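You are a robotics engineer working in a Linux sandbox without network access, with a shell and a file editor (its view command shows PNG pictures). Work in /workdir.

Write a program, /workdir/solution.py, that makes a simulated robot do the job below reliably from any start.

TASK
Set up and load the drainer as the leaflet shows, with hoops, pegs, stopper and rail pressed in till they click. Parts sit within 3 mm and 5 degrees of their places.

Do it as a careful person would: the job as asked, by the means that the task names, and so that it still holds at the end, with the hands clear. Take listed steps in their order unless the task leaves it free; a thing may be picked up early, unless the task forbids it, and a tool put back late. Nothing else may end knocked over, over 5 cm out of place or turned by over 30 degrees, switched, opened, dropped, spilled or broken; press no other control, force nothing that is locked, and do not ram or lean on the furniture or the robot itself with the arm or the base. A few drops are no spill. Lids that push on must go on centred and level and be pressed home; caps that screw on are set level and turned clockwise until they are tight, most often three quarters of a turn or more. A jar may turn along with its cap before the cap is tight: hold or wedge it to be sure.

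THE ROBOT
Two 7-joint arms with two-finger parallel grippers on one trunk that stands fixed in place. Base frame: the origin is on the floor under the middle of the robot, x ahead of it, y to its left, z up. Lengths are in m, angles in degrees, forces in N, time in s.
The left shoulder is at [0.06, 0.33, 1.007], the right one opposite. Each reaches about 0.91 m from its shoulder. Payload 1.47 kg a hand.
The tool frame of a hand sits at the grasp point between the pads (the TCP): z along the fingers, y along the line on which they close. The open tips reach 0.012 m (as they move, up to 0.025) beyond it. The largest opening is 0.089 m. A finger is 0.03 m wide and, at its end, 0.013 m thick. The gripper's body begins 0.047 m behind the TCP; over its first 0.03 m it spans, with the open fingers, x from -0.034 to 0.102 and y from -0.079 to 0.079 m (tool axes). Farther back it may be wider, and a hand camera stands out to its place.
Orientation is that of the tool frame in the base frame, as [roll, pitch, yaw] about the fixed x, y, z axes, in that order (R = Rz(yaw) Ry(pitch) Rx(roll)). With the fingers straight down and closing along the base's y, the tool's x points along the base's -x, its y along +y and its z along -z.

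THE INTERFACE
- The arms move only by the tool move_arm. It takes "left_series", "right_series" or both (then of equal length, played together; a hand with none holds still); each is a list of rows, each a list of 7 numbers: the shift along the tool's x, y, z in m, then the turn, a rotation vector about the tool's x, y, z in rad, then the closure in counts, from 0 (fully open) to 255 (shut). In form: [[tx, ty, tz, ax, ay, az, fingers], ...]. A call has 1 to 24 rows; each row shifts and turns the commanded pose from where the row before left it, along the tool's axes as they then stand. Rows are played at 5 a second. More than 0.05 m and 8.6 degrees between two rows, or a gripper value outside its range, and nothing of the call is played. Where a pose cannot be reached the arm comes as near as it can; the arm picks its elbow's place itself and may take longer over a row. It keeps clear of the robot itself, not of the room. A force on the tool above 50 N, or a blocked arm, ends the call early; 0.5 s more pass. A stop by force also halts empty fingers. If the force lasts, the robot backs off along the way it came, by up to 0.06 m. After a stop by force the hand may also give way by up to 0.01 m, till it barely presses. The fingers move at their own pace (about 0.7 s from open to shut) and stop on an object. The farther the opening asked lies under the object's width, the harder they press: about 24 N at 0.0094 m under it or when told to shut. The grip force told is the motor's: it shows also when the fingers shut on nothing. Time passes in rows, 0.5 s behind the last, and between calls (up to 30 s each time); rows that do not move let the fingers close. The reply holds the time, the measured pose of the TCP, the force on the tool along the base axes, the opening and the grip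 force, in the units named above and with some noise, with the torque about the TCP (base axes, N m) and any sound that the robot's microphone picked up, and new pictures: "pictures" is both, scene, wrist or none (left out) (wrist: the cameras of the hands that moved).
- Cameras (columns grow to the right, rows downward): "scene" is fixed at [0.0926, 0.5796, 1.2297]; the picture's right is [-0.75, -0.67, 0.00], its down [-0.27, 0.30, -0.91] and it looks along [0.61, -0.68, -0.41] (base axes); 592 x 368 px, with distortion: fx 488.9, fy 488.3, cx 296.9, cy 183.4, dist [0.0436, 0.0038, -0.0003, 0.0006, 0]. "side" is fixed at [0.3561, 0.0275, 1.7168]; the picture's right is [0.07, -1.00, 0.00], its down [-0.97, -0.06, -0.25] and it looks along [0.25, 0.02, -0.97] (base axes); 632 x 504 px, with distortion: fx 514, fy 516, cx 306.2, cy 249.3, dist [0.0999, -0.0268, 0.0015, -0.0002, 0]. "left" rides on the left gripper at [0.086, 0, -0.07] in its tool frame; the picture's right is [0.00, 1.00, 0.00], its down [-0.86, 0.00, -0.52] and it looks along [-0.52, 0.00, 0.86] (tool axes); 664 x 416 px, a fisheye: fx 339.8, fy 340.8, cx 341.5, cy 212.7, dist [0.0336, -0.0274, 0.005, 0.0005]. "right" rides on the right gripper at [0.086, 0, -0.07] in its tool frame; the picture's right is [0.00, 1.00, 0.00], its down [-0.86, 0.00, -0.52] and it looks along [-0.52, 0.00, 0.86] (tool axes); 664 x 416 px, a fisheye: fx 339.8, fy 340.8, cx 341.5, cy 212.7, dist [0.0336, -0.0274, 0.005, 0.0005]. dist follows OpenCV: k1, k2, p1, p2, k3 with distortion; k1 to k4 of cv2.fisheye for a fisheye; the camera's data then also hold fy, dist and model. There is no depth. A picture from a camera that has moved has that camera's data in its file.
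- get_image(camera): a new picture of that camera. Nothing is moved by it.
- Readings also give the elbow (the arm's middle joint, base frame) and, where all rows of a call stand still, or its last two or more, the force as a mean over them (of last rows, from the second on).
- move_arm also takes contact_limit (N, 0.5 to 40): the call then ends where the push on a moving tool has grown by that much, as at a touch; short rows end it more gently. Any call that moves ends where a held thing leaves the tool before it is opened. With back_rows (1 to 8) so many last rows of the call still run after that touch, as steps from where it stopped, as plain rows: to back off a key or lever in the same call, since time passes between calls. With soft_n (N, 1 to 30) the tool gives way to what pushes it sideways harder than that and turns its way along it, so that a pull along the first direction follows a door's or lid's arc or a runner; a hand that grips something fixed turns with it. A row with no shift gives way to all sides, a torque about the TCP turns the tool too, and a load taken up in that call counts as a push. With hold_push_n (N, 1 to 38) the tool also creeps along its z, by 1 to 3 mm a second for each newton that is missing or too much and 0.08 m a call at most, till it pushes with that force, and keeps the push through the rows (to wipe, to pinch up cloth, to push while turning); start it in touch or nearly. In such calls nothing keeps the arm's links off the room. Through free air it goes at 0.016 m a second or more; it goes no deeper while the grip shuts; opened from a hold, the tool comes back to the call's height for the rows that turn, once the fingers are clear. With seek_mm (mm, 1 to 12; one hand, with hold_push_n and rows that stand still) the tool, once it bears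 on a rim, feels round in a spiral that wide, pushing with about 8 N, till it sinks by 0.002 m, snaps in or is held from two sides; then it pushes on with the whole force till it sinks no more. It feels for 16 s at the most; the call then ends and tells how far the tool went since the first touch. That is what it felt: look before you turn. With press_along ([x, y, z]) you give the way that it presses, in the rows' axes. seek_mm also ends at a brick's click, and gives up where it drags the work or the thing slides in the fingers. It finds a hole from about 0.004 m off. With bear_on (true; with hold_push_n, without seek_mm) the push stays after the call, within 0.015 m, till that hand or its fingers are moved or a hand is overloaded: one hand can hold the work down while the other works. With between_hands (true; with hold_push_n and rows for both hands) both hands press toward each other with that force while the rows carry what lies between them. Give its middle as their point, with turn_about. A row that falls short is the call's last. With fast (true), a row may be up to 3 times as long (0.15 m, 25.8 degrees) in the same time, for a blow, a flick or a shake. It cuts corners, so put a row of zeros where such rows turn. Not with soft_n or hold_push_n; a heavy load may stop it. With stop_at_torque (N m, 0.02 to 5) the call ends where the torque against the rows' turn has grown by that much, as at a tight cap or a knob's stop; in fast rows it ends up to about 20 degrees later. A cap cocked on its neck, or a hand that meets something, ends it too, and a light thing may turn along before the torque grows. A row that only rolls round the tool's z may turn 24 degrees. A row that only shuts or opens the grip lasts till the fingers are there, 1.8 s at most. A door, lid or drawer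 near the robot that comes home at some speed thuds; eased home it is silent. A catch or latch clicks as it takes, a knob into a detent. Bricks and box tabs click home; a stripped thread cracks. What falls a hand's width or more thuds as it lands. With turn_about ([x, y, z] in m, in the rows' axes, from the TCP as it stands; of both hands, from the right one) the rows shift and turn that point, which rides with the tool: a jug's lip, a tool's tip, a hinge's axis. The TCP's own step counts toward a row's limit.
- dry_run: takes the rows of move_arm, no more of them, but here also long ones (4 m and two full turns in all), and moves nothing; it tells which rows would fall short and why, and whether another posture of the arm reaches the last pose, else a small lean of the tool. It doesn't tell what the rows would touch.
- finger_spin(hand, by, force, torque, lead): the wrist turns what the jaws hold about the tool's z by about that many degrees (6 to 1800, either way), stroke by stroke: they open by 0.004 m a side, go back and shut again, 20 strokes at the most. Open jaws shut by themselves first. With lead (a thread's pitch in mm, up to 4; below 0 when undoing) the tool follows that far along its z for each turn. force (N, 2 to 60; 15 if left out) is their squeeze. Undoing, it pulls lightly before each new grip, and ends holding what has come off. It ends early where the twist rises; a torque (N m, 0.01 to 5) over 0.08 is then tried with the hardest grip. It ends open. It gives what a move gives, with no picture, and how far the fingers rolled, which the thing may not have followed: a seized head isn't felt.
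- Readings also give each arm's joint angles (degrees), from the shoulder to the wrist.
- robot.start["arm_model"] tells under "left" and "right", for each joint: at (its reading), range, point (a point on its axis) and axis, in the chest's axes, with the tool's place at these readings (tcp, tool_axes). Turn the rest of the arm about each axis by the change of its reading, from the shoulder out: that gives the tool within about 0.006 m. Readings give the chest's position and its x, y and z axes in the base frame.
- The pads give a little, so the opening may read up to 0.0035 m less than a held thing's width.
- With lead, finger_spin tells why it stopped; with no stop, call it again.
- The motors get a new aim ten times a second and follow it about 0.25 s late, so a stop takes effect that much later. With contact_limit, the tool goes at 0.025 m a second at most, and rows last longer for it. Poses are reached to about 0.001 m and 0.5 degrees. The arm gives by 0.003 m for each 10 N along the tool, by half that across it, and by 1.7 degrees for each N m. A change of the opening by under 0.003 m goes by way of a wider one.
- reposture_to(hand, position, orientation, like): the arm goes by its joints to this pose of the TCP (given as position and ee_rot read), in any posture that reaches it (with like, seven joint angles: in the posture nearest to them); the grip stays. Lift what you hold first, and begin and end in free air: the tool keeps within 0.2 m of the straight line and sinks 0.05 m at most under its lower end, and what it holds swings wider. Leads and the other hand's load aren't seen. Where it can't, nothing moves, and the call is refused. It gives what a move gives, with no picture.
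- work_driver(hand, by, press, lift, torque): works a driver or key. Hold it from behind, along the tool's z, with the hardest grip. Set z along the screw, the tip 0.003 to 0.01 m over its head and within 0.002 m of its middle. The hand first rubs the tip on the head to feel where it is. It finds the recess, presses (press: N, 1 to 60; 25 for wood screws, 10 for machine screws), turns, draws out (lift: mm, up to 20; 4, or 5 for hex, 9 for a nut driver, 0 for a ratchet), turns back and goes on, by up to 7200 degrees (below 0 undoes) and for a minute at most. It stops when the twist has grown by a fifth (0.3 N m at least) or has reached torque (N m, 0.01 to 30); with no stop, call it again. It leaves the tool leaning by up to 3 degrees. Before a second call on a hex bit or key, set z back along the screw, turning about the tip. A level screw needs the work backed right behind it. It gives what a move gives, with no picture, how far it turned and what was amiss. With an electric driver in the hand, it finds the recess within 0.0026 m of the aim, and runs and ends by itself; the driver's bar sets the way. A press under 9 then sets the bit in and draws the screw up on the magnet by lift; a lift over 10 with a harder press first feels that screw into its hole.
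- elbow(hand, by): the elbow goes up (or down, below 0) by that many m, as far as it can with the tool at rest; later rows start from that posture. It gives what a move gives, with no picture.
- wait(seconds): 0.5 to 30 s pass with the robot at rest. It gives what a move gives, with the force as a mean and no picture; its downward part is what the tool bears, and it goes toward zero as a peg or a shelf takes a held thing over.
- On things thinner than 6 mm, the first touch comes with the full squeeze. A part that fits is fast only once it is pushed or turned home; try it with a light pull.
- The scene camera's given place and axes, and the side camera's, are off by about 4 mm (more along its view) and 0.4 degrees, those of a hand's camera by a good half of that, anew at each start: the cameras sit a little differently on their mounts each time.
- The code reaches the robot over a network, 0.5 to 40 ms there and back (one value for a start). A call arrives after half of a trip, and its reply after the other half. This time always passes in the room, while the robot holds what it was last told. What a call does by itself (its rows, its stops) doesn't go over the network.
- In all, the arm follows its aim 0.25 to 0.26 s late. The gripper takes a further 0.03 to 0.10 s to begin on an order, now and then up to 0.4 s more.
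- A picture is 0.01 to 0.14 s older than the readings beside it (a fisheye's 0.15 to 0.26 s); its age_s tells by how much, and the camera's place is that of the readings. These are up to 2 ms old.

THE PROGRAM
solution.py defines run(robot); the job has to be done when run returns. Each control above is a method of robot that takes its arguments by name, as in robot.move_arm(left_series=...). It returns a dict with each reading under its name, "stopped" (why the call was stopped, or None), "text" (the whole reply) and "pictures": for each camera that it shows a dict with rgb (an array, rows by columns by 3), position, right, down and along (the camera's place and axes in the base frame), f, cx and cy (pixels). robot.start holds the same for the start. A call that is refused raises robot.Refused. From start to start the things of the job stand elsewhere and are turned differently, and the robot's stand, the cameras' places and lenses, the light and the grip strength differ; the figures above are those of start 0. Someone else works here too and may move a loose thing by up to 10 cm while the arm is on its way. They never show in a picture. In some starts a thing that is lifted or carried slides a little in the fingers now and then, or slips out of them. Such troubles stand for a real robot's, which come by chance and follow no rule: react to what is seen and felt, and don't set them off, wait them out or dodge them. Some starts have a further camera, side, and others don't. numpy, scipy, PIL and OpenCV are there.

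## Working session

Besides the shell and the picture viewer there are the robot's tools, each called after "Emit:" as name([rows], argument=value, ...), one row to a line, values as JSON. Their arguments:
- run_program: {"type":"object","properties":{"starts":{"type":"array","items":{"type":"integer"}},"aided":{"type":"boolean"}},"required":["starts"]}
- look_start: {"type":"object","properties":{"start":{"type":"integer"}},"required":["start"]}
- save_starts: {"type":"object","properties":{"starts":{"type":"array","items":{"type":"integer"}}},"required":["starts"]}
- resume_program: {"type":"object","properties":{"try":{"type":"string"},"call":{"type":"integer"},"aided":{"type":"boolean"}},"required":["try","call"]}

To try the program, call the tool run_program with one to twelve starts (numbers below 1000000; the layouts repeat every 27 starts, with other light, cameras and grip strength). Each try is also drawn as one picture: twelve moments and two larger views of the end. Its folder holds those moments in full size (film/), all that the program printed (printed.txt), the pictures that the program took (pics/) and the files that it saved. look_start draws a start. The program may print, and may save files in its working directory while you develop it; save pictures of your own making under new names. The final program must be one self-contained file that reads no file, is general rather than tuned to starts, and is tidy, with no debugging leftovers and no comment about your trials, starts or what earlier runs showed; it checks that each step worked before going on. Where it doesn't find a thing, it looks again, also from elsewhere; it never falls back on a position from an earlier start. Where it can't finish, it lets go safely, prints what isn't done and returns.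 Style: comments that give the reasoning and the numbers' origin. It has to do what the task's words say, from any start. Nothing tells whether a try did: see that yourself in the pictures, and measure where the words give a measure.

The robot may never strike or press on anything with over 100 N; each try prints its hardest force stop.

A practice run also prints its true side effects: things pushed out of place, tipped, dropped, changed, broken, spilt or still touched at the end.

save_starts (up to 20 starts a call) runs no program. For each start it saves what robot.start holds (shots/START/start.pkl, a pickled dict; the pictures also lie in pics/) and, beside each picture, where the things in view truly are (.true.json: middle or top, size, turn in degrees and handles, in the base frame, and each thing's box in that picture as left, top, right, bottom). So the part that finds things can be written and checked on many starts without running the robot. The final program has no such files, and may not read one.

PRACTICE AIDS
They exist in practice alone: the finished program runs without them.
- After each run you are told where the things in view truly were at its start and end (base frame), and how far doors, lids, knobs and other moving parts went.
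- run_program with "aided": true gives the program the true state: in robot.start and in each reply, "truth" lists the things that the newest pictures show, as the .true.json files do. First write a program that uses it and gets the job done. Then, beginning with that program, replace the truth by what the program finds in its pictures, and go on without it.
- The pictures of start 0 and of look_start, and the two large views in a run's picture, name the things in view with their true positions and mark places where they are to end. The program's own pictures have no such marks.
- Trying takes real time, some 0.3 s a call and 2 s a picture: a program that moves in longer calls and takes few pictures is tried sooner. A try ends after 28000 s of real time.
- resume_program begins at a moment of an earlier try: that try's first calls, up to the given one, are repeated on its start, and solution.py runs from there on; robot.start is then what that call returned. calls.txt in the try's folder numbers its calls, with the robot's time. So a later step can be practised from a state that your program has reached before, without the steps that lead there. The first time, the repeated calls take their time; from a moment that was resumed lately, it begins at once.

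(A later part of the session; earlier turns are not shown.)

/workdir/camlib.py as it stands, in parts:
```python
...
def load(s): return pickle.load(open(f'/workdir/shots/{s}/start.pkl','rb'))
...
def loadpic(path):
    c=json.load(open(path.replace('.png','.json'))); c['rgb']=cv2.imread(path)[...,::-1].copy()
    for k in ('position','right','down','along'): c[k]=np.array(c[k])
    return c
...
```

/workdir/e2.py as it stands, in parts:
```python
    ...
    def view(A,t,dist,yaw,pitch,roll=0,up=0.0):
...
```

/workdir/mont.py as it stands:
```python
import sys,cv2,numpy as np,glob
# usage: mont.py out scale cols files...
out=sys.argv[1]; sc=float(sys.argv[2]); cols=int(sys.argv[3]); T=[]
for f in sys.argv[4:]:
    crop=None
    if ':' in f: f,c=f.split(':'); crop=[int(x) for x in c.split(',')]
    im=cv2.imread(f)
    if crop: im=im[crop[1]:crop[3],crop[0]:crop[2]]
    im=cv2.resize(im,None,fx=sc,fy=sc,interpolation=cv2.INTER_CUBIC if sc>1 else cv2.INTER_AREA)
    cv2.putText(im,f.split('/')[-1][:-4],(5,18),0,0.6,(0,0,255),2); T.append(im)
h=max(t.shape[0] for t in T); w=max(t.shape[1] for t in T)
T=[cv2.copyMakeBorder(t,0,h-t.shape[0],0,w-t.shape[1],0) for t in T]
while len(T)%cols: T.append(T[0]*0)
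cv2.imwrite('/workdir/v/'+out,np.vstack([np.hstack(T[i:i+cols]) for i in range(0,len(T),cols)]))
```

```bash
mkdir -p /workdir/src; cd /workdir; python3 - <<'EOF'
from meas import *
import glob
c=[loadpic(f) for f in sorted(glob.glob('runs/009_start33/pics/*left.png'))]
print(sorted(glob.glob('runs/009_start33/pics/*')))
EOF
P=runs/009_start; python3 mont.py a.png 0.7 4 $(ls ${P}33/pics/*left.png | tail -4) $(ls ${P}33/pics/*right.png | tail -4) $(for s in 28 31 35 36 37 38 39 40; do ls ${P}$s/pics/*right.png | tail -1; done)
```

```text
['runs/009_start33/pics/000_left.json', 'runs/009_start33/pics/000_left.png', 'runs/009_start33/pics/000_right.json', 'runs/009_start33/pics/000_right.png', 'runs/009_start33/pics/000_scene.json', 'runs/009_start33/pics/000_scene.png', 'runs/009_start33/pics/000_side.json', 'runs/009_start33/pics/000_side.png', 'runs/009_start33/pics/005_left.json', 'runs/009_start33/pics/005_left.png', 'runs/009_start33/pics/008_left.json', 'runs/009_start33/pics/008_left.png', 'runs/009_start33/pics/010_left.json', 'runs/009_start33/pics/010_left.png', 'runs/009_start33/pics/013_left.json', 'runs/009_start33/pics/013_left.png', 'runs/009_start33/pics/018_right.json', 'runs/009_start33/pics/018_right.png', 'runs/009_start33/pics/021_right.json', 'runs/009_start33/pics/021_right.png', 'runs/009_start33/pics/023_right.json', 'runs/009_start33/pics/023_right.png', 'runs/009_start33/pics/026_right.json', 'runs/009_start33/pics/026_right.png']
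```

View /workdir/v/a.png

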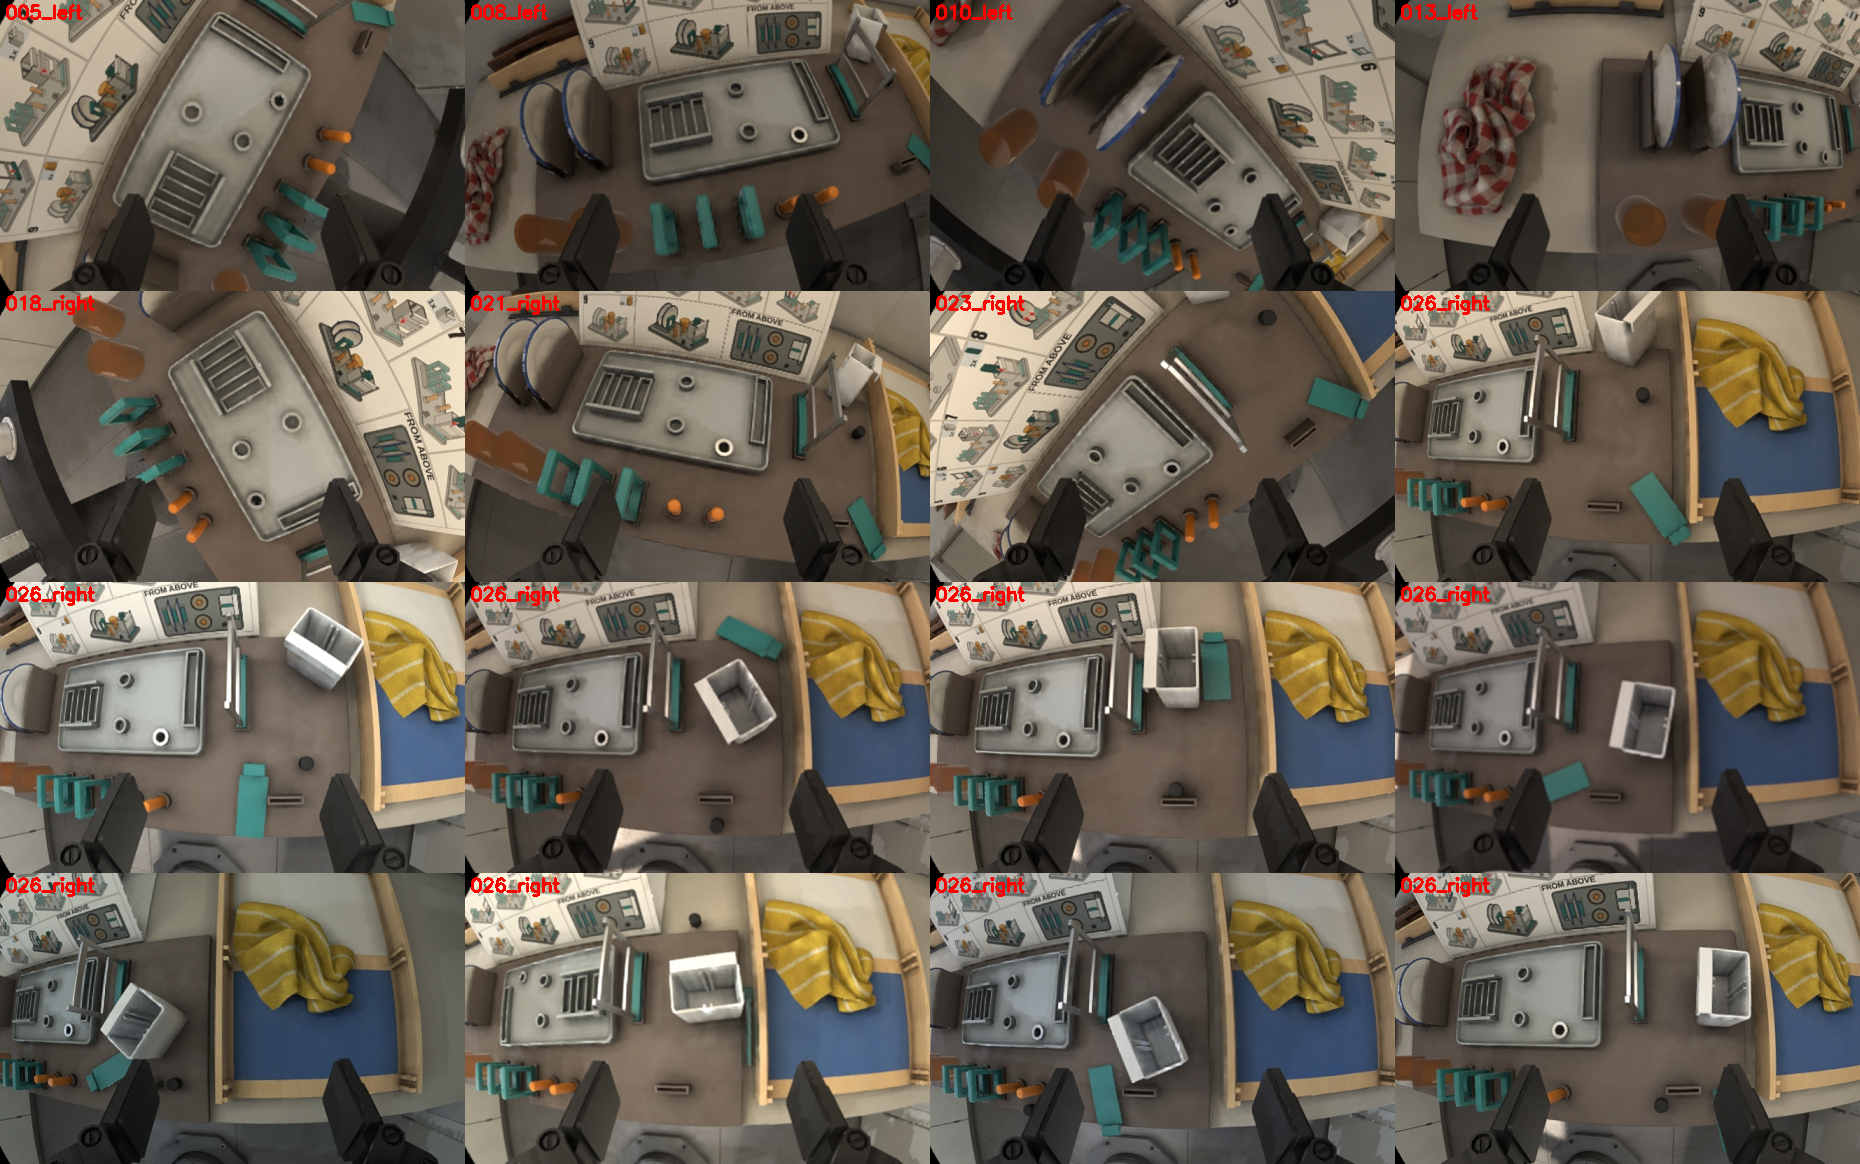

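```bash
cd /workdir; cat > src/1_geometry.py <<'EOF'
"""Set up and load the dish drainer as its leaflet shows.

The program carries a solid model of every part. The hand cameras find the
parts by matching the models' edges, a planner picks a hand and a grip that
are in reach and free of collisions at both ends of each transfer, and every
part is measured again in the hand, over its place, before it is set down.

Lengths are in metres unless they are written with MM or stand in a model,
and poses are 4 x 4 matrices in the robot's base frame.
"""
import functools
import itertools

import cv2
import numpy as np
from scipy.spatial.transform import Rotation

MM = 0.001
EX, EY, EZ = np.eye(3)


# ---------------------------------------------------------------- poses

def unit(v):
    v = np.asarray(v, float)
    return v / np.maximum(np.linalg.norm(v, axis=-1, keepdims=True), 1e-12)


def pose(turn=np.eye(3), place=(0, 0, 0)):
    """Poses from rotation matrices and positions; both may be stacks."""
    turn, place = np.asarray(turn, float), np.asarray(place, float)
    out = np.zeros(np.broadcast_shapes(turn.shape[:-2], place.shape[:-1]) + (4, 4))
    out[..., :3, :3], out[..., :3, 3], out[..., 3, 3] = turn, place, 1
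    return out


def at(x=0.0, y=0.0, z=0.0):
    return pose(place=(x, y, z))


def spin(vector):
    """Rotation matrices from rotation vectors."""
    vector = np.asarray(vector, float)
    flat = Rotation.from_rotvec(vector.reshape(-1, 3)).as_matrix()
    return flat.reshape(vector.shape + (3,))


def spin_of(turn):
    """Rotation vectors from rotation matrices or poses."""
    flat = Rotation.from_matrix(turn[..., :3, :3].reshape(-1, 3, 3)).as_rotvec()
    return flat.reshape(turn.shape[:-2] + (3,))


def about(axis, degrees):
    return pose(spin(np.radians(degrees) * np.asarray(axis, float)))


def inverse(T):
    back = np.swapaxes(T[..., :3, :3], -1, -2)
    return pose(back, -np.einsum("...ij,...j->...i", back, T[..., :3, 3]))


def apply(T, points):
    return points @ T[:3, :3].T + T[:3, 3]


def shifted(T, by):
    """The pose moved by a vector given in the base frame."""
    return pose(T[..., :3, :3], T[..., :3, 3] + by)


def angle_between(a, b):
    return np.degrees(np.arccos(np.clip(np.sum(unit(a) * unit(b), -1), -1, 1)))


def swing(a, b):
    """The smallest rotation, as a vector, that takes direction a to b."""
    return unit(np.cross(a, b)) * np.radians(angle_between(a, b))[..., None]


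# ---------------------------------------------------------------- shapes
# A solid is convex and is given by two rings of corners, in mm, that run
# anticlockwise seen from above: the lower ring and the upper one.

def ring(outline, z):
    return np.column_stack([outline, np.full(len(outline), float(z))])


def rectangle(half_x, half_y, x=0, y=0, corner=0):
    signs = np.array([(1, 1), (-1, 1), (-1, -1), (1, -1)])
    middles = signs * (half_x - corner, half_y - corner) + (x, y)
    if not corner:
        return middles.astype(float)
    angles = np.radians(90 * np.arange(4)[:, None] + (0, 22.5, 45, 67.5, 90))
    arcs = corner * np.stack([np.cos(angles), np.sin(angles)], -1)
    return (middles[:, None] + arcs).reshape(-1, 2)


def circle(radius, x=0, y=0, sides=24):
    angles = np.arange(sides) * 2 * np.pi / sides
    return np.column_stack([x + radius * np.cos(angles), y + radius * np.sin(angles)])


def prism(outline, z0, z1):
    return ring(outline, z0), ring(outline, z1)


def box(x0, x1, y0, y1, z0, z1):
    return prism(rectangle(abs(x1 - x0) / 2, abs(y1 - y0) / 2,
                           (x0 + x1) / 2, (y0 + y1) / 2), z0, z1)


def cone(r0, r1, z0, z1, sides=24):
    return ring(circle(r0, sides=sides), z0), ring(circle(r1, sides=sides), z1)


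def wall(outer, inner, z0, z1):
    """The wall between two outlines, as one solid for each side."""
    return [prism(np.array([outer[i - 1], outer[i], inner[i], inner[i - 1]]), z0, z1)
            for i in range(len(outer))]


class Shape:
    """A union of convex solids, with sample points along its edges.

    marks are closed lines on faces that look up (the mouth of a socket, a
    painted line): they show as edges but need no solid of their own.
    """

    def __init__(self, solids, marks=(), spacing=3.0):
        self.corners = np.vstack([r for solid in solids for r in solid]) * MM
        low, high = self.corners.min(0), self.corners.max(0)
        self.middle, self.radius = (low + high) / 2, np.linalg.norm(high - low) / 2
        normals, offsets, lines = [], [], []
        for lower, upper in solids:
            sides = unit(np.cross(np.roll(lower, -1, 0) - lower, upper - lower))
            normals.append(np.vstack([sides, -EZ, EZ]))
            offsets.append(np.r_[np.sum(sides * lower, 1), -lower[0, 2], upper[0, 2]] * MM)
            caps = np.tile(EZ, (len(sides), 1))
            lines += [(lower, np.roll(lower, -1, 0), sides, -caps),
                      (upper, np.roll(upper, -1, 0), sides, caps),
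                      (lower, upper, np.roll(sides, 1, 0), sides)]
        self.normals, self.offsets = np.vstack(normals), np.concatenate(offsets)
        self.firsts = np.cumsum([0] + [len(n) for n in normals[:-1]])
        if spacing:
            self.sample_edges(lines, marks, spacing)

    def sample_edges(self, lines, marks, spacing):
        """Keep, for each sample, its direction and the two faces that meet there."""
        solid_count = sum(len(line[0]) for line in lines)
        for mark in marks:
            up = np.tile(EZ, (len(mark), 1))
            lines = lines + [(mark, np.roll(mark, -1, 0), up, up)]
        start, end, first, second = (np.vstack(column) for column in zip(*lines))
        length = np.linalg.norm(end - start, axis=1)
        reached = np.cumsum(length)
        stations = np.arange(spacing / 2, reached[-1], spacing)
        i = np.searchsorted(reached, stations)
        along = unit(end - start)[i]
        points = (end[i] - along * (reached[i] - stations)[:, None]) * MM
        first, second, marked = first[i], second[i], i >= solid_count
        smooth = (angle_between(first, second) < 31) & ~marked
        # Probe the three quarters round an edge that its own solid leaves
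        # free. With one or all three filled, two solids merely join there.
        filled = sum((self.distance(points + 0.2 * MM * side) < 0).astype(int)
                     for side in (first - second, second - first, first + second))
        buried = self.distance(points + 0.2 * MM * (first + second)) < 0
        keep = np.where(smooth | marked, ~buried, filled == 0)
        self.points, self.along, self.smooth = points[keep], along[keep], smooth[keep]
        self.first, self.second = first[keep], second[keep]

    def distance(self, points):
        """Signed distance, a little short beyond edges and corners."""
        heights = points @ self.normals.T - self.offsets
        return np.maximum.reduceat(heights, self.firsts, axis=1).min(1)

    def hides(self, points, eye):
        """Which points the shape hides from the eye (both in its own frame)."""
        rays = eye - points
        share = np.clip(np.sum((self.middle - points) * rays, 1) / np.sum(rays * rays, 1), 0, 1)
        near = np.linalg.norm(points + share[:, None] * rays - self.middle, axis=1) < self.radius
        hidden = np.zeros(len(points), bool)
        if near.any():
            here = points[near] @ self.normals.T - self.offsets
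            there = self.normals @ eye - self.offsets
            with np.errstate(divide="ignore", invalid="ignore"):
                crossing = here / (here - there)
            enters = np.where(here > 0, np.where(there > 0, 2, crossing), 0)
            leaves = np.where(there > 0, crossing, 1)
            hidden[near] = (np.maximum.reduceat(enters, self.firsts, axis=1)
                            < np.minimum.reduceat(leaves, self.firsts, axis=1)).any(1)
        return hidden

    def facing(self, eye):
        """Edge samples that face the eye: creases, and the outline of round sides."""
        rays = eye - self.points
        first, second = np.sum(rays * self.first, 1) > 0, np.sum(rays * self.second, 1) > 0
        return np.flatnonzero(np.where(self.smooth, first != second, first | second))

    def skin(self, chosen):
        """The samples lifted just off the surface, so that they do not hide themselves."""
        return self.points[chosen] + 0.3 * MM * (self.first[chosen] + self.second[chosen])
EOF
cat > src/2_models.py <<'EOF'


# ---------------------------------------------------------------- the parts
# All sizes are in mm and were measured on the parts. Each part's frame has its
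# origin under its foot and z up, as it stands in the finished drainer.

FLOOR = 8                                   # the tray's floor and the seat of every socket
HOOP_SLOTS = [(-110, 0), (-80, 0), (-50, 0)]
PEG_SOCKETS = [(8, 35), (8, -35)]
DRAIN = (75, -52)
RAIL_SLOT = (117, 15)

BASE = Shape(
    [prism(rectangle(131.5, 71.5, corner=8.5), 0, FLOOR)]
    + wall(rectangle(135, 75, corner=12), rectangle(131.5, 71.5, corner=8.5), 0, 16)
    + [prism(rectangle(9.5, 28.5, *p), FLOOR, 20) for p in HOOP_SLOTS]
    + [box(-120, -40, 31 * s, 36 * s, FLOOR, 30) for s in (1, -1)]
    + [prism(circle(12, *p), FLOOR, 20) for p in PEG_SOCKETS]
    + [prism(circle(12, *DRAIN), FLOOR, 16), prism(rectangle(9.5, 53.5, *RAIL_SLOT), FLOOR, 20)],
    [ring(rectangle(6.7, 25.7, *p), 20) for p in HOOP_SLOTS]
    + [ring(circle(7.7, *p), 20) for p in PEG_SOCKETS]
    + [ring(circle(6.6, *DRAIN), 16), ring(rectangle(6.7, 50.7, *RAIL_SLOT), 20)],
    spacing=4)

# The parts board, with z = 0 on its top. Its holders are things to keep off.
BOARD_HALF, BOARD_THICKNESS = (330, 140), 12
HOLDERS = ([(9.5, 28.5, x, -94.5, 8) for x in (-110, -65, -20)]
           + [(9.5, 53.5, 185, 55.5, 8), (21.5, 5, 240, -94.5, 25)])
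BOARD = Shape(
    [prism(rectangle(*BOARD_HALF), -BOARD_THICKNESS, 0)]
    + [prism(rectangle(*h[:4]), 0, h[4]) for h in HOLDERS]
    + [prism(circle(10.5, x, -94.5), 0, 8) for x in (30, 75)]
    + [box(x + 8 * s, x + 12 * s, 5, 116, 0, 65) for x in (-196, -261) for s in (1, -1)],
    spacing=5)

HOOP = Shape([box(-6, 6, -25, 25, 0, 16), box(-6, 6, -25, 25, 68, 78)]
             + [box(-6, 6, 18 * s, 25 * s, 16, 68) for s in (1, -1)])
PEG = Shape([cone(7, 7, 0, 56), cone(7, 5.5, 56, 58)], spacing=2)
STOPPER = Shape([cone(6, 6, 0, 8), cone(9, 9, 8, 24)], spacing=1.5)
RAIL = Shape([box(-6, 6, -50, 50, 0, 14)]
             + [box(-3, 3, 42 * s, 48 * s, 14, 120) for s in (1, -1)]
             + [box(-3, 3, -42, 42, z, z + 10) for z in (40, 100)])
# The cup's hook is on its +x side; two pairs of ribs form the divider's groove.
CUP = Shape([box(-26, 13, -34.5, 34.5, 0, 3)]
            + wall(rectangle(22, 37, -6.5), rectangle(19.5, 34.5, -6.5), 0, 85)
            + [box(13, 28.5, -35, 35, 85, 87.5), box(26, 28.5, -35, 35, 72, 85)]
            + [box(x, x + 3, 2.3 * s, 4.8 * s, 3, 77) for x in (-26, 10) for s in (1, -1)])
DIVIDER = Shape([box(-18.5, 18.5, -1.5, 1.5, 0, 84), box(-13, 13, -6, 6, 84, 99)])
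# The saucer's z is its axis and points to its hollow side.
SAUCER = Shape([cone(30, 60, 0, 9.5, 48), cone(60, 60, 9.5, 14, 48)],
               [ring(circle(60, sides=48), 9.5)], spacing=4)
GLASS = Shape([cone(28, 24, 0, 72, 36)])          # upside down, mouth at z = 0


def tip_reach(opening):
    """How far the finger tips stand beyond the TCP: the fingers swing on 60 mm links."""
    return np.sqrt(0.06 ** 2 - (opening / 2 - 0.007) ** 2) - 0.035


@functools.lru_cache(maxsize=None)
def hand_shape(opening_mm):
    """The gripper, its camera and the wrist, in the tool frame."""
    half, tip = opening_mm / 2, tip_reach(opening_mm * MM) / MM
    solids = [box(-34, 34, -52, 52, -155, -45), box(-15, 15, -88, 88, -85, -45),
              box(-57, -33, -30, 30, -122, -78), box(34, 109, -17, 17, -102, -64),
              cone(40, 40, -250, -155, 8)]
    for s in (1, -1):
        solids += [box(-15, 15, s * half, s * (half + 7), tip - 38, tip),
                   box(-12, 12, s * half, s * (half + 13), tip - 50, tip - 8),
                   box(-15, 15, s * (half + 4), s * (half + 30), -45, tip - 38)]
    return Shape(solids, spacing=0)
EOF
cat > dev.py <<'EOF'
import sys,glob,pickle,time,types,os
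import numpy as np, cv2
def build(extra=''):
    src=''.join(open(f).read() for f in sorted(glob.glob('/workdir/src/[0-9]_*.py')))
    return src+extra
exec(compile(build(),'sol','exec'))
def save(name,rgb): cv2.imwrite('/workdir/v/'+name,np.ascontiguousarray(np.clip(rgb,0,255).astype(np.uint8)[...,::-1]))
EOF
python3 -c "
import time;t=time.time()
from dev import *
print(time.time()-t)
for n in 'BASE BOARD HOOP PEG STOPPER RAIL CUP DIVIDER SAUCER GLASS'.split():
    s=globals()[n]; print(n,len(s.points),(~s.smooth).sum(),len(s.normals))
d=pickle.load(open('runs/009_start33/survey.pkl','rb')); print(d['views'][3]['pic'].keys()); print([t for t in d['truth'] if 'leaf' in t['name'] or 'crate' in t['name']][:3]); print(set(t['name'] for t in d['truth']))
for f in sorted(glob.glob('runs/009*/survey.pkl')):
    d=pickle.load(open(f,'rb')); o={t['name']:(t['centre'],t.get('size'),t.get('yaw'),t.get('tilt')) for t in d['truth'] if any(k in t['name'] for k in ('leaf','crate','divid'))}; print(f[9:16],list(o.values()))
"
```

```text
0.9575614929199219
BASE 1398 1206 256
BOARD 1465 1388 112
HOOP 304 304 24
PEG 741 39 52
STOPPER 484 100 52
RAIL 663 663 30
CUP 752 752 66
DIVIDER 219 219 12
SAUCER 714 235 100
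GLASS 974 109 38
dict_keys(['position', 'right', 'down', 'along', 'f', 'cx', 'cy', 'fy', 'dist', 'model', 'age_s', 'rgb'])
[{'name': 'drainer leaflet', 'centre': [0.899, -0.005, 0.873], 'size': [0.42, 0.193, 0.265], 'yaw': -90.0, 'tilt': 0, 'foot_top_z': [0.74, 1.005]}, {'name': 'drainer leaflet', 'centre': [0.899, -0.005, 0.873], 'size': [0.42, 0.193, 0.265], 'yaw': -90.0, 'tilt': 0, 'foot_top_z': [0.74, 1.005]}, {'name': 'drainer leaflet', 'centre': [0.899, -0.005, 0.873], 'size': [0.42, 0.193, 0.265], 'yaw': -90.0, 'tilt': 0, 'foot_top_z': [0.74, 1.005]}]
{'steel rail', 'drainer leaflet', 'saucer hoop', 'yellow dish cloth', 'bamboo linen crate', 'drainer base', 'amber tea glass', 'hooked cutlery cup', 'orange peg', 'black drain stopper', 'brown parts board', 'saucer', 'pale divider', 'cup divider', 'red checked tea towel'}
start28 [([0.566, -0.303, 0.756], [0.037, 0.012, 0.099], 86.0, 87), ([0.899, -0.105, 0.873], [0.42, 0.193, 0.265], -90.0, 0), ([0.903, 0.26, 0.774], [0.254, 0.008, 0.056], -90.0, 0)]
start31 [([0.794, -0.345, 0.756], [0.037, 0.012, 0.099], -34.0, 86), ([0.899, -0.055, 0.873], [0.42, 0.193, 0.265], -90.0, 0), ([0.903, 0.31, 0.774], [0.254, 0.008, 0.056], -90.0, 0)]
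start33 [([0.566, -0.32, 0.756], [0.037, 0.012, 0.099], -55.0, 87), ([0.899, -0.005, 0.873], [0.42, 0.193, 0.265], -90.0, 0), ([0.903, 0.36, 0.774], [0.254, 0.008, 0.056], -90.0, 0), ([0.75, -0.49, 0.765], [0.274, 0.39, 0.05], -90.0, 0)]
start35 [([0.751, -0.346, 0.756], [0.037, 0.012, 0.099], 91.0, 87), ([0.899, -0.055, 0.873], [0.42, 0.193, 0.265], -90.0, 0), ([0.903, 0.31, 0.774], [0.254, 0.008, 0.056], -90.0, 0)]
start36 [([0.58, -0.168, 0.756], [0.037, 0.012, 0.099], -156.0, 87), ([0.75, -0.49, 0.765], [0.274, 0.39, 0.05], -90.0, 0), ([0.899, -0.005, 0.873], [0.42, 0.193, 0.265], -90.0, 0), ([0.903, 0.36, 0.774], [0.254, 0.008, 0.056], -90.0, 0)]
start37 [([0.583, -0.073, 0.756], [0.037, 0.012, 0.099], -151.0, 87), ([0.899, 0.095, 0.873], [0.42, 0.193, 0.265], -90.0, 0), ([0.75, -0.39, 0.765], [0.274, 0.39, 0.05], -90.0, 0)]
start38 [([0.652, -0.343, 0.758], [0.037, 0.012, 0.099], 62.0, 90), ([0.899, -0.005, 0.873], [0.42, 0.193, 0.265], -90.0, 0), ([0.903, 0.36, 0.774], [0.254, 0.008, 0.056], -90.0, 0), ([0.75, -0.49, 0.765], [0.274, 0.39, 0.05], -90.0, 0)]
start39 [([0.553, -0.192, 0.756], [0.037, 0.012, 0.099], -79.0, 87), ([0.899, -0.005, 0.873], [0.42, 0.193, 0.265], -90.0, 0), ([0.903, 0.36, 0.774], [0.254, 0.008, 0.056], -90.0, 0), ([0.75, -0.49, 0.765], [0.274, 0.39, 0.05], -90.0, 0)]
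start40 [([0.524, -0.412, 0.754], [0.037, 0.012, 0.099], 106.0, 83), ([0.899, -0.105, 0.873], [0.42, 0.193, 0.265], -90.0, 0), ([0.903, 0.26, 0.774], [0.254, 0.008, 0.056], -90.0, 0)]
start44 [([0.539, -0.145, 0.756], [0.037, 0.012, 0.099], -60.0, 90), ([0.899, 0.045, 0.873], [0.42, 0.193, 0.265], -90.0, 0), ([0.75, -0.44, 0.765], [0.274, 0.39, 0.05], -90.0, 0)]
start50 [([0.558, -0.418, 0.756], [0.037, 0.012, 0.099], 102.0, 87), ([0.899, -0.105, 0.873], [0.42, 0.193, 0.265], -90.0, 0), ([0.903, 0.26, 0.774], [0.254, 0.008, 0.056], -90.0, 0)]
start53 [([0.548, -0.273, 0.756], [0.037, 0.012, 0.099], 16.0, 87), ([0.899, -0.005, 0.873], [0.42, 0.193, 0.265], -90.0, 0), ([0.903, 0.36, 0.774], [0.254, 0.008, 0.056], -90.0, 0), ([0.75, -0.49, 0.765], [0.274, 0.39, 0.05], -90.0, 0)]
```

```bash
cd /workdir; cat > src/3_vision.py <<'EOF'


# ---------------------------------------------------------------- pictures

def edge_field(image):
    """Edge contrast times (cos, sin) of twice the gradient's angle, from all three colours."""
    gx, gy = (cv2.Scharr(image, cv2.CV_32F, *d, scale=1 / 32) for d in ((1, 0), (0, 1)))
    total = np.ones((1, 3), np.float32)
    field = np.dstack([cv2.transform(gx * gx - gy * gy, total), cv2.transform(2 * gx * gy, total)])
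    size = np.sqrt(cv2.magnitude(field[..., 0], field[..., 1])) + 1e-3
    # Contrast is taken relative to the local brightness, so shade counts like sun.
    level = cv2.GaussianBlur(cv2.transform(image, total / 3), (0, 0), 3) + 25
    return field / (size * level)[..., None]


def sample(image, pixels):
    pixels = pixels.astype(np.float32)
    return cv2.remap(image, pixels[..., 0], pixels[..., 1], cv2.INTER_LINEAR)


class View:
    """One picture of a hand camera, and where the hands were when it was taken."""

    def __init__(self, picture, arm, hands):
        self.lens, self.arm, self.hands = picture, arm, hands
        axes = np.column_stack([picture[k] for k in ("right", "down", "along")])
        self.given = pose(spin(spin_of(axes)), picture["position"])
        self.image = cv2.GaussianBlur(picture["rgb"].astype(np.float32), (0, 0), 0.6)
        self.edges = edge_field(self.image)

    @property
    def camera(self):
        return self.given @ self.arm.mount

    def project(self, points):
        """Pixels of points, by OpenCV's fisheye model."""
        local = apply(inverse(self.camera), points)
        aside = np.hypot(local[..., 0], local[..., 1]) + 1e-9
        angle = np.arctan2(aside, local[..., 2])
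        bent = angle * np.polyval([*self.lens["dist"][::-1], 1], angle ** 2)
        scale = (bent / aside)[..., None] * (self.lens["f"], self.lens["fy"])
        return local[..., :2] * scale + (self.lens["cx"], self.lens["cy"])

    def shows(self, points, blockers=()):
        """Which points lie in the picture and behind neither a hand nor a blocker."""
        camera, pixels = self.camera, self.project(points)
        height, width = self.image.shape[:2]
        seen = np.all((pixels > 6) & (pixels < (width - 6, height - 6)), -1)
        seen &= angle_between(points - camera[:3, 3], camera[:3, 2]) < 58   # the corners are black
        for shape, place in [*self.hands, *blockers]:
            back = inverse(place)
            seen[seen] = ~shape.hides(apply(back, points[seen]), apply(back, camera[:3, 3]))
        return seen


class Trace:
    """The edges of one thing in one view, and the picture's edges near each of them."""

    PEAKS = 5

    def __init__(self, thing, view, scene, window):
        shape, place, camera = thing.shape, thing.pose, view.camera
        chosen = shape.facing(apply(inverse(place), camera[:3, 3]))
        self.whole = len(chosen)
        blockers = [(t.shape, t.pose) for t in scene if t is not thing] + [(shape, place)]
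        chosen = chosen[view.shows(apply(place, shape.skin(chosen)), blockers)]
        self.thing, self.view, self.chosen = thing, view, chosen
        self.points = apply(place, shape.points[chosen])
        self.pixels = view.project(self.points)
        if not len(chosen):
            return
        slopes = np.stack([view.project(self.points + 1e-4 * e) - self.pixels
                           for e in np.eye(3)], -1) / 1e-4
        tangent = np.einsum("nij,nj->ni", slopes, shape.along[chosen] @ place[:3, :3].T)
        self.normal = unit(tangent[:, ::-1] * (1, -1))
        self.slope = np.einsum("ni,nij->nj", self.normal, slopes)
        # Errors along an edge go together, so 20 pixels of it count as one reading.
        self.weight = np.linalg.norm(tangent, axis=1) * shape.spacing / 20
        self.find_peaks(window)

    def find_peaks(self, window):
        steps = np.arange(-window, window + 0.1, 0.5)
        nx, ny = self.normal.T
        field = sample(self.view.edges, self.pixels[:, None] + steps[:, None] * self.normal[:, None])
        line = field[..., 0] * (nx * nx - ny * ny)[:, None] + field[..., 1] * (2 * nx * ny)[:, None]
        before, here, after = line[:, :-4], line[:, 2:-2], line[:, 4:]
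        is_peak = (here > line[:, 1:-3]) & (here >= line[:, 3:-1])
        # Grain gives contrasts of up to 0.012; from 0.04 on an edge is beyond doubt.
        strength = np.where(is_peak, np.clip((here - 0.012) / 0.03, 0, 1), 0)
        vertex = 0.5 * (before - after) / np.minimum(before - 2 * here + after, -1e-6)
        best = np.argsort(-strength * here, axis=1)[:, :self.PEAKS]
        self.offsets = np.take_along_axis(steps[2:-2] + np.clip(vertex, -0.5, 0.5), best, 1)
        self.strength = np.take_along_axis(strength, best, 1)

    def slopes_for(self, centre, axes):
        """Pixels across each edge for a shift along, and a turn about, the given axes."""
        return np.hstack([self.slope @ axes, np.cross(self.points - centre, self.slope) @ axes])

    def agreement(self):
        """For each edge sample, how well an edge of the picture lies on it (0 to 1)."""
        return (self.strength * np.exp(-0.5 * (self.offsets / 1.2) ** 2)).max(1)


def traces(things, views, scene, window=3):
    found = (Trace(thing, view, scene, window) for thing in things for view in views)
    return [t for t in found if len(t.chosen) >= 8]


def doubt(shift, turn, axes=np.eye(3)):
    """How far a pose may be off: mm along, and degrees about, each of three axes."""
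    spread = np.zeros((6, 6))
    spread[:3, :3] = axes * np.asarray(shift) * MM
    spread[3:, 3:] = axes * np.radians(turn)
    return spread


def settle_edges(slopes, found, start, blur, tries):
    """The most likely unknowns (in units of their doubt), by annealed soft matching.

    Each edge sample is drawn to the picture's edges near it. The pull reaches
    `blur` pixels at first and narrows, so that close parallel edges sort
    themselves out. Several starting guesses are run and the best one is kept.
    """
    offsets, strength, weight = (np.concatenate([getattr(t, k) for t in found])
                                 for k in ("offsets", "strength", "weight"))
    guesses = start + np.random.default_rng(0).normal(size=(tries, len(start))) * 0.8
    guesses[0] = start
    for width in np.geomspace(blur, 0.7, 14):
        misses = offsets - ((guesses - start) @ slopes.T)[..., None]
        pulls = strength * np.exp(-0.5 * (misses / width) ** 2)
        support = pulls.sum(-1) + 0.08
        score = np.log(support) @ weight - 0.5 * np.sum(guesses ** 2, 1)
        trust = weight / support / width ** 2
        stiffness = slopes.T * (trust * pulls.sum(-1))[:, None] @ slopes + np.eye(len(start))
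        force = (trust * (pulls * misses).sum(-1)) @ slopes - guesses
        guesses = guesses + np.linalg.solve(stiffness, force[..., None])[..., 0]
    return guesses[np.argmax(score)]


def fit(doubts, views, scene, window=10, arms=()):
    """Move the things (doubts: thing -> doubt) so that their edges match the views.

    With arms, the mounts of their cameras are fitted as well. The robot's data
    have them about 2.5 mm and 0.25 degrees off.
    """
    owners = [*doubts, *arms]
    spreads = {**doubts, **{arm: doubt(2.5, 0.3) for arm in arms}}
    first = {**{t: t.pose for t in doubts}, **{arm: arm.mount for arm in arms}}
    slots = {owner: slice(6 * i, 6 * i + 6) for i, owner in enumerate(owners)}
    unknowns = np.zeros(6 * len(owners))
    for reach, tries in ((window, 1 if arms else 12), (max(window / 2, 4), 1), (4, 1)):
        found = traces(doubts, views, scene, reach)
        if not found:
            return []
        rows = []
        for t in found:
            row = np.zeros((len(t.points), len(unknowns)))
            row[:, slots[t.thing]] = t.slopes_for(t.thing.middle, np.eye(3)) @ spreads[t.thing]
            if t.view.arm in arms:
                camera = t.view.camera
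                row[:, slots[t.view.arm]] = (-t.slopes_for(camera[:3, 3], camera[:3, :3])
                                             @ spreads[t.view.arm])
            rows.append(row)
        unknowns = settle_edges(np.vstack(rows), found, unknowns, reach / 3, tries)
        for owner in owners:
            shift, turn = np.split(spreads[owner] @ unknowns[slots[owner]], 2)
            if owner in doubts:
                middle = apply(first[owner], owner.shape.middle)
                owner.pose = pose(spin(turn), middle + shift) @ at(*-middle) @ first[owner]
            else:
                owner.mount = first[owner] @ pose(spin(turn), shift)
    return traces(doubts, views, scene)


def match(found):
    """The share of the traced edges that the pictures bear out."""
    total = sum(t.weight.sum() for t in found)
    return sum(t.agreement() @ t.weight for t in found) / total if total else 0.0
EOF
python3 - <<'EOF'
import re
p='/workdir/src/1_geometry.py'; s=open(p).read()
s=s.replace("""        if spacing:
            self.sample_edges""","""        self.spacing = spacing * MM
        if spacing:
            self.sample_edges""")
open(p,'w').write(s)
EOF
cat >> dev.py <<'EOF'
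class FArm:
    def __init__(s,n): s.name=n; s.mount=np.eye(4)
class FThing:
    def __init__(s,name,shape,pose_): s.name,s.shape,s.pose=name,shape,pose_
    @property
    def middle(s): return apply(s.pose,s.shape.middle)
SH={'drainer base':BASE,'brown parts board':BOARD,'saucer hoop':HOOP,'orange peg':PEG,'black drain stopper':STOPPER,'steel rail':RAIL,'hooked cutlery cup':CUP,'cup divider':DIVIDER,'saucer':SAUCER,'amber tea glass':GLASS}
def true_pose(t):
    sh=SH[t['name']]; tilt=t.get('tilt',0); T=about(EZ,t['yaw'])
    if t['name']=='cup divider': T=T@about(EX,tilt)
    elif t['name']=='saucer': T=T@about(EY,tilt)
    T=shifted(T,np.array(t['centre'])-apply(T,sh.middle))
    if t['name'] in('drainer base','brown parts board','saucer hoop','orange peg','steel rail','amber tea glass','saucer'): T=shifted(T,[0.0005,0,0])
    return T
def true_things(tr):
    out=[]
    for t in tr:
        if t['name'] in SH and not any(o.name==t['name'] and np.linalg.norm(o.c-t['centre'])<0.01 for o in out):
            o=FThing(t['name'],SH[t['name']],true_pose(t)); o.c=np.array(t['centre']); o.t=t; out.append(o)
    return out
def load_survey(f):
    d=pickle.load(open(f,'rb')); arms={h:FArm(h) for h in('left','right')}
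    V=[View(v['pic'],arms[v['hand']],[(hand_shape(round(v['w']*1000)),pose(v['R'],v['p']))]) for v in d['views']]
    return d,arms,V
def overlay(view,found,k=2,gain=1.0):
    im=cv2.resize(np.clip(view.lens['rgb']*gain,0,255).astype(np.uint8),None,fx=k,fy=k,interpolation=cv2.INTER_CUBIC)
    for t in found:
        if t.view is not view: continue
        for p,a in zip(t.pixels,t.agreement()):
            q=np.round((p+0.5)*k-0.5).astype(int); cv2.circle(im,tuple(q),0 if k<4 else 1,(0,255,0) if a>0.5 else (255,0,255),-1)
    return im
def tile(ims,cols):
    h=max(i.shape[0] for i in ims); w=max(i.shape[1] for i in ims); rows=-(-len(ims)//cols); out=np.zeros((rows*h,cols*w,3),np.uint8)
    for n,i in enumerate(ims): out[n//cols*h:n//cols*h+i.shape[0],n%cols*w:n%cols*w+i.shape[1]]=i
    return out
EOF
cat > t1.py <<'EOF'
from dev import *
np.set_printoptions(precision=2,suppress=True,linewidth=200)
for f in sorted(glob.glob('runs/009*/survey.pkl')):
    d,arms,V=load_survey(f); S=true_things(d['truth']); base=[t for t in S if t.shape is BASE][0]; T0=base.pose
    t0=time.time(); F=fit({base:doubt((3,3,3),(0.1,0.1,1))},V,S,12,list(arms.values()))
    F=fit({base:doubt((3,3,3),(0.1,0.1,1))},V,S,5,list(arms.values()))
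    print(f[9:16],'%.1fs'%(time.time()-t0),'%.2f'%match(F),(base.pose-T0)[:3,3]*1000,np.degrees(spin_of(base.pose@inverse(T0))),*[np.r_[a.mount[:3,3]*1000,np.degrees(spin_of(a.mount))] for a in arms.values()])
    if 'start38' in f:
        F=traces(S,V,S); save('a.png',tile([overlay(V[i],F,1.5) for i in (2,3,5,7,8,9)],2))
EOF
python3 t1.py
```

```text
start28 0.1s 0.00 [0. 0. 0.] [0. 0. 0.] [0. 0. 0. 0. 0. 0.] [0. 0. 0. 0. 0. 0.]
start31 0.1s 0.00 [0. 0. 0.] [0. 0. 0.] [0. 0. 0. 0. 0. 0.] [0. 0. 0. 0. 0. 0.]
start33 0.1s 0.00 [0. 0. 0.] [0. 0. 0.] [0. 0. 0. 0. 0. 0.] [0. 0. 0. 0. 0. 0.]
start35 0.1s 0.00 [0. 0. 0.] [0. 0. 0.] [0. 0. 0. 0. 0. 0.] [0. 0. 0. 0. 0. 0.]
start36 0.1s 0.00 [0. 0. 0.] [0. 0. 0.] [0. 0. 0. 0. 0. 0.] [0. 0. 0. 0. 0. 0.]
start37 0.1s 0.00 [0. 0. 0.] [0. 0. 0.] [0. 0. 0. 0. 0. 0.] [0. 0. 0. 0. 0. 0.]
start38 0.1s 0.00 [0. 0. 0.] [0. 0. 0.] [0. 0. 0. 0. 0. 0.] [0. 0. 0. 0. 0. 0.]
start39 0.1s 0.00 [0. 0. 0.] [0. 0. 0.] [0. 0. 0. 0. 0. 0.] [0. 0. 0. 0. 0. 0.]
start40 0.1s 0.00 [0. 0. 0.] [0. 0. 0.] [0. 0. 0. 0. 0. 0.] [0. 0. 0. 0. 0. 0.]
start44 0.1s 0.00 [0. 0. 0.] [0. 0. 0.] [0. 0. 0. 0. 0. 0.] [0. 0. 0. 0. 0. 0.]
start50 0.1s 0.00 [0. 0. 0.] [0. 0. 0.] [0. 0. 0. 0. 0. 0.] [0. 0. 0. 0. 0. 0.]
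start53 0.2s 0.00 [0. 0. 0.] [0. 0. 0.] [0. 0. 0. 0. 0. 0.] [0. 0. 0. 0. 0. 0.]
```

```bash
cd /workdir; python3 - <<'EOF'
p='/workdir/src/1_geometry.py'; s=open(p).read()
s=s.replace("""            hidden[near] = (np.maximum.reduceat(enters, self.firsts, axis=1)
                            < np.minimum.reduceat(leaves, self.firsts, axis=1)).any(1)
""","""            crossed = (np.maximum.reduceat(enters, self.firsts, axis=1)
                       < np.minimum.reduceat(leaves, self.firsts, axis=1))
            outside = np.maximum.reduceat(there, self.firsts) > 0   # not the camera's own case
            hidden[near] = crossed[:, outside].any(1)
""")
open(p,'w').write(s)
EOF
python3 t1.py
```

```text
start28 2.7s 0.86 [-0.7   2.01 -0.56] [ 0.05  0.06 -0.05] [ 1.85 -0.32 -1.65 -0.22  0.33  0.1 ] [ 3.42 -0.86  6.82 -0.18  0.04 -0.04]
start31 2.7s 0.83 [-2.06 -0.42 -0.7 ] [0.01 0.29 0.03] [-0.83 -2.37 -0.22 -0.57  0.04  0.23] [-0.91  0.01  1.48 -0.18 -0.12 -0.27]
start33 2.7s 0.85 [0.42 0.73 0.04] [ 0.07  0.11 -0.03] [ 0.75 -2.3   1.92 -0.19  0.22 -0.09] [ 1.98 -0.36 -2.47 -0.13  0.14 -0.05]
start35 2.3s 0.85 [ 0.31  1.71 -0.67] [ 0.02  0.01 -0.  ] [-0.34  6.47  4.1   0.37 -0.    0.26] [ 0.3  -0.33  4.28  0.04  0.18  0.09]
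start36 2.4s 0.82 [-1.56  0.57 -0.22] [ 0.12  0.19 -0.07] [ 3.48  1.8   3.12 -0.35 -0.13  0.39] [ 2.92 -0.2  -3.6  -0.08 -0.21 -0.07]
start37 2.1s 0.85 [-0.73  1.44 -0.16] [-0.02  0.32  0.02] [ 2.39 -4.16 -1.35 -0.11  0.02 -0.29] [-0.85 -1.74 -2.67 -0.43  0.08  0.05]
start38 2.6s 0.81 [-2.5  -0.93 -0.47] [ 0.06  0.41 -0.18] [-1.28 -2.09  1.93 -0.44 -0.3   0.03] [ 1.01  0.28  1.41 -0.18  0.16 -0.05]
start39 4.0s 0.81 [-1.45 -0.78  0.23] [-0.03  0.27  0.03] [-3.22 -2.3   0.62 -0.38  0.08  0.04] [ 0.44 -3.31  2.99 -0.2   0.05 -0.08]
start40 2.1s 0.87 [-0.43  0.15  0.43] [-0.03 -0.1  -0.16] [ 0.32  0.11 -2.25  0.32 -0.22  0.07] [ 1.53 -1.79 -1.52 -0.25  0.32  0.42]
start44 2.5s 0.82 [-2.01 -0.07 -0.12] [-0.09  0.12  0.15] [-1.5   2.32 -4.83 -0.21  0.16 -0.12] [ 0.05 -2.    0.21 -0.47  0.07 -0.06]
start50 2.4s 0.86 [-0.38  1.37 -0.8 ] [ 0.08  0.18 -0.1 ] [-0.59 -0.37  0.18 -0.09 -0.    0.2 ] [-0.75 -0.92 -1.32 -0.03  0.2  -0.08]
start53 2.6s 0.84 [-1.27 -0.67  0.3 ] [-0.13  0.1   0.07] [-1.89 -3.77  2.68 -0.1   0.06 -0.37] [ 0.54 -0.47 -0.54 -0.27  0.23 -0.11]
```

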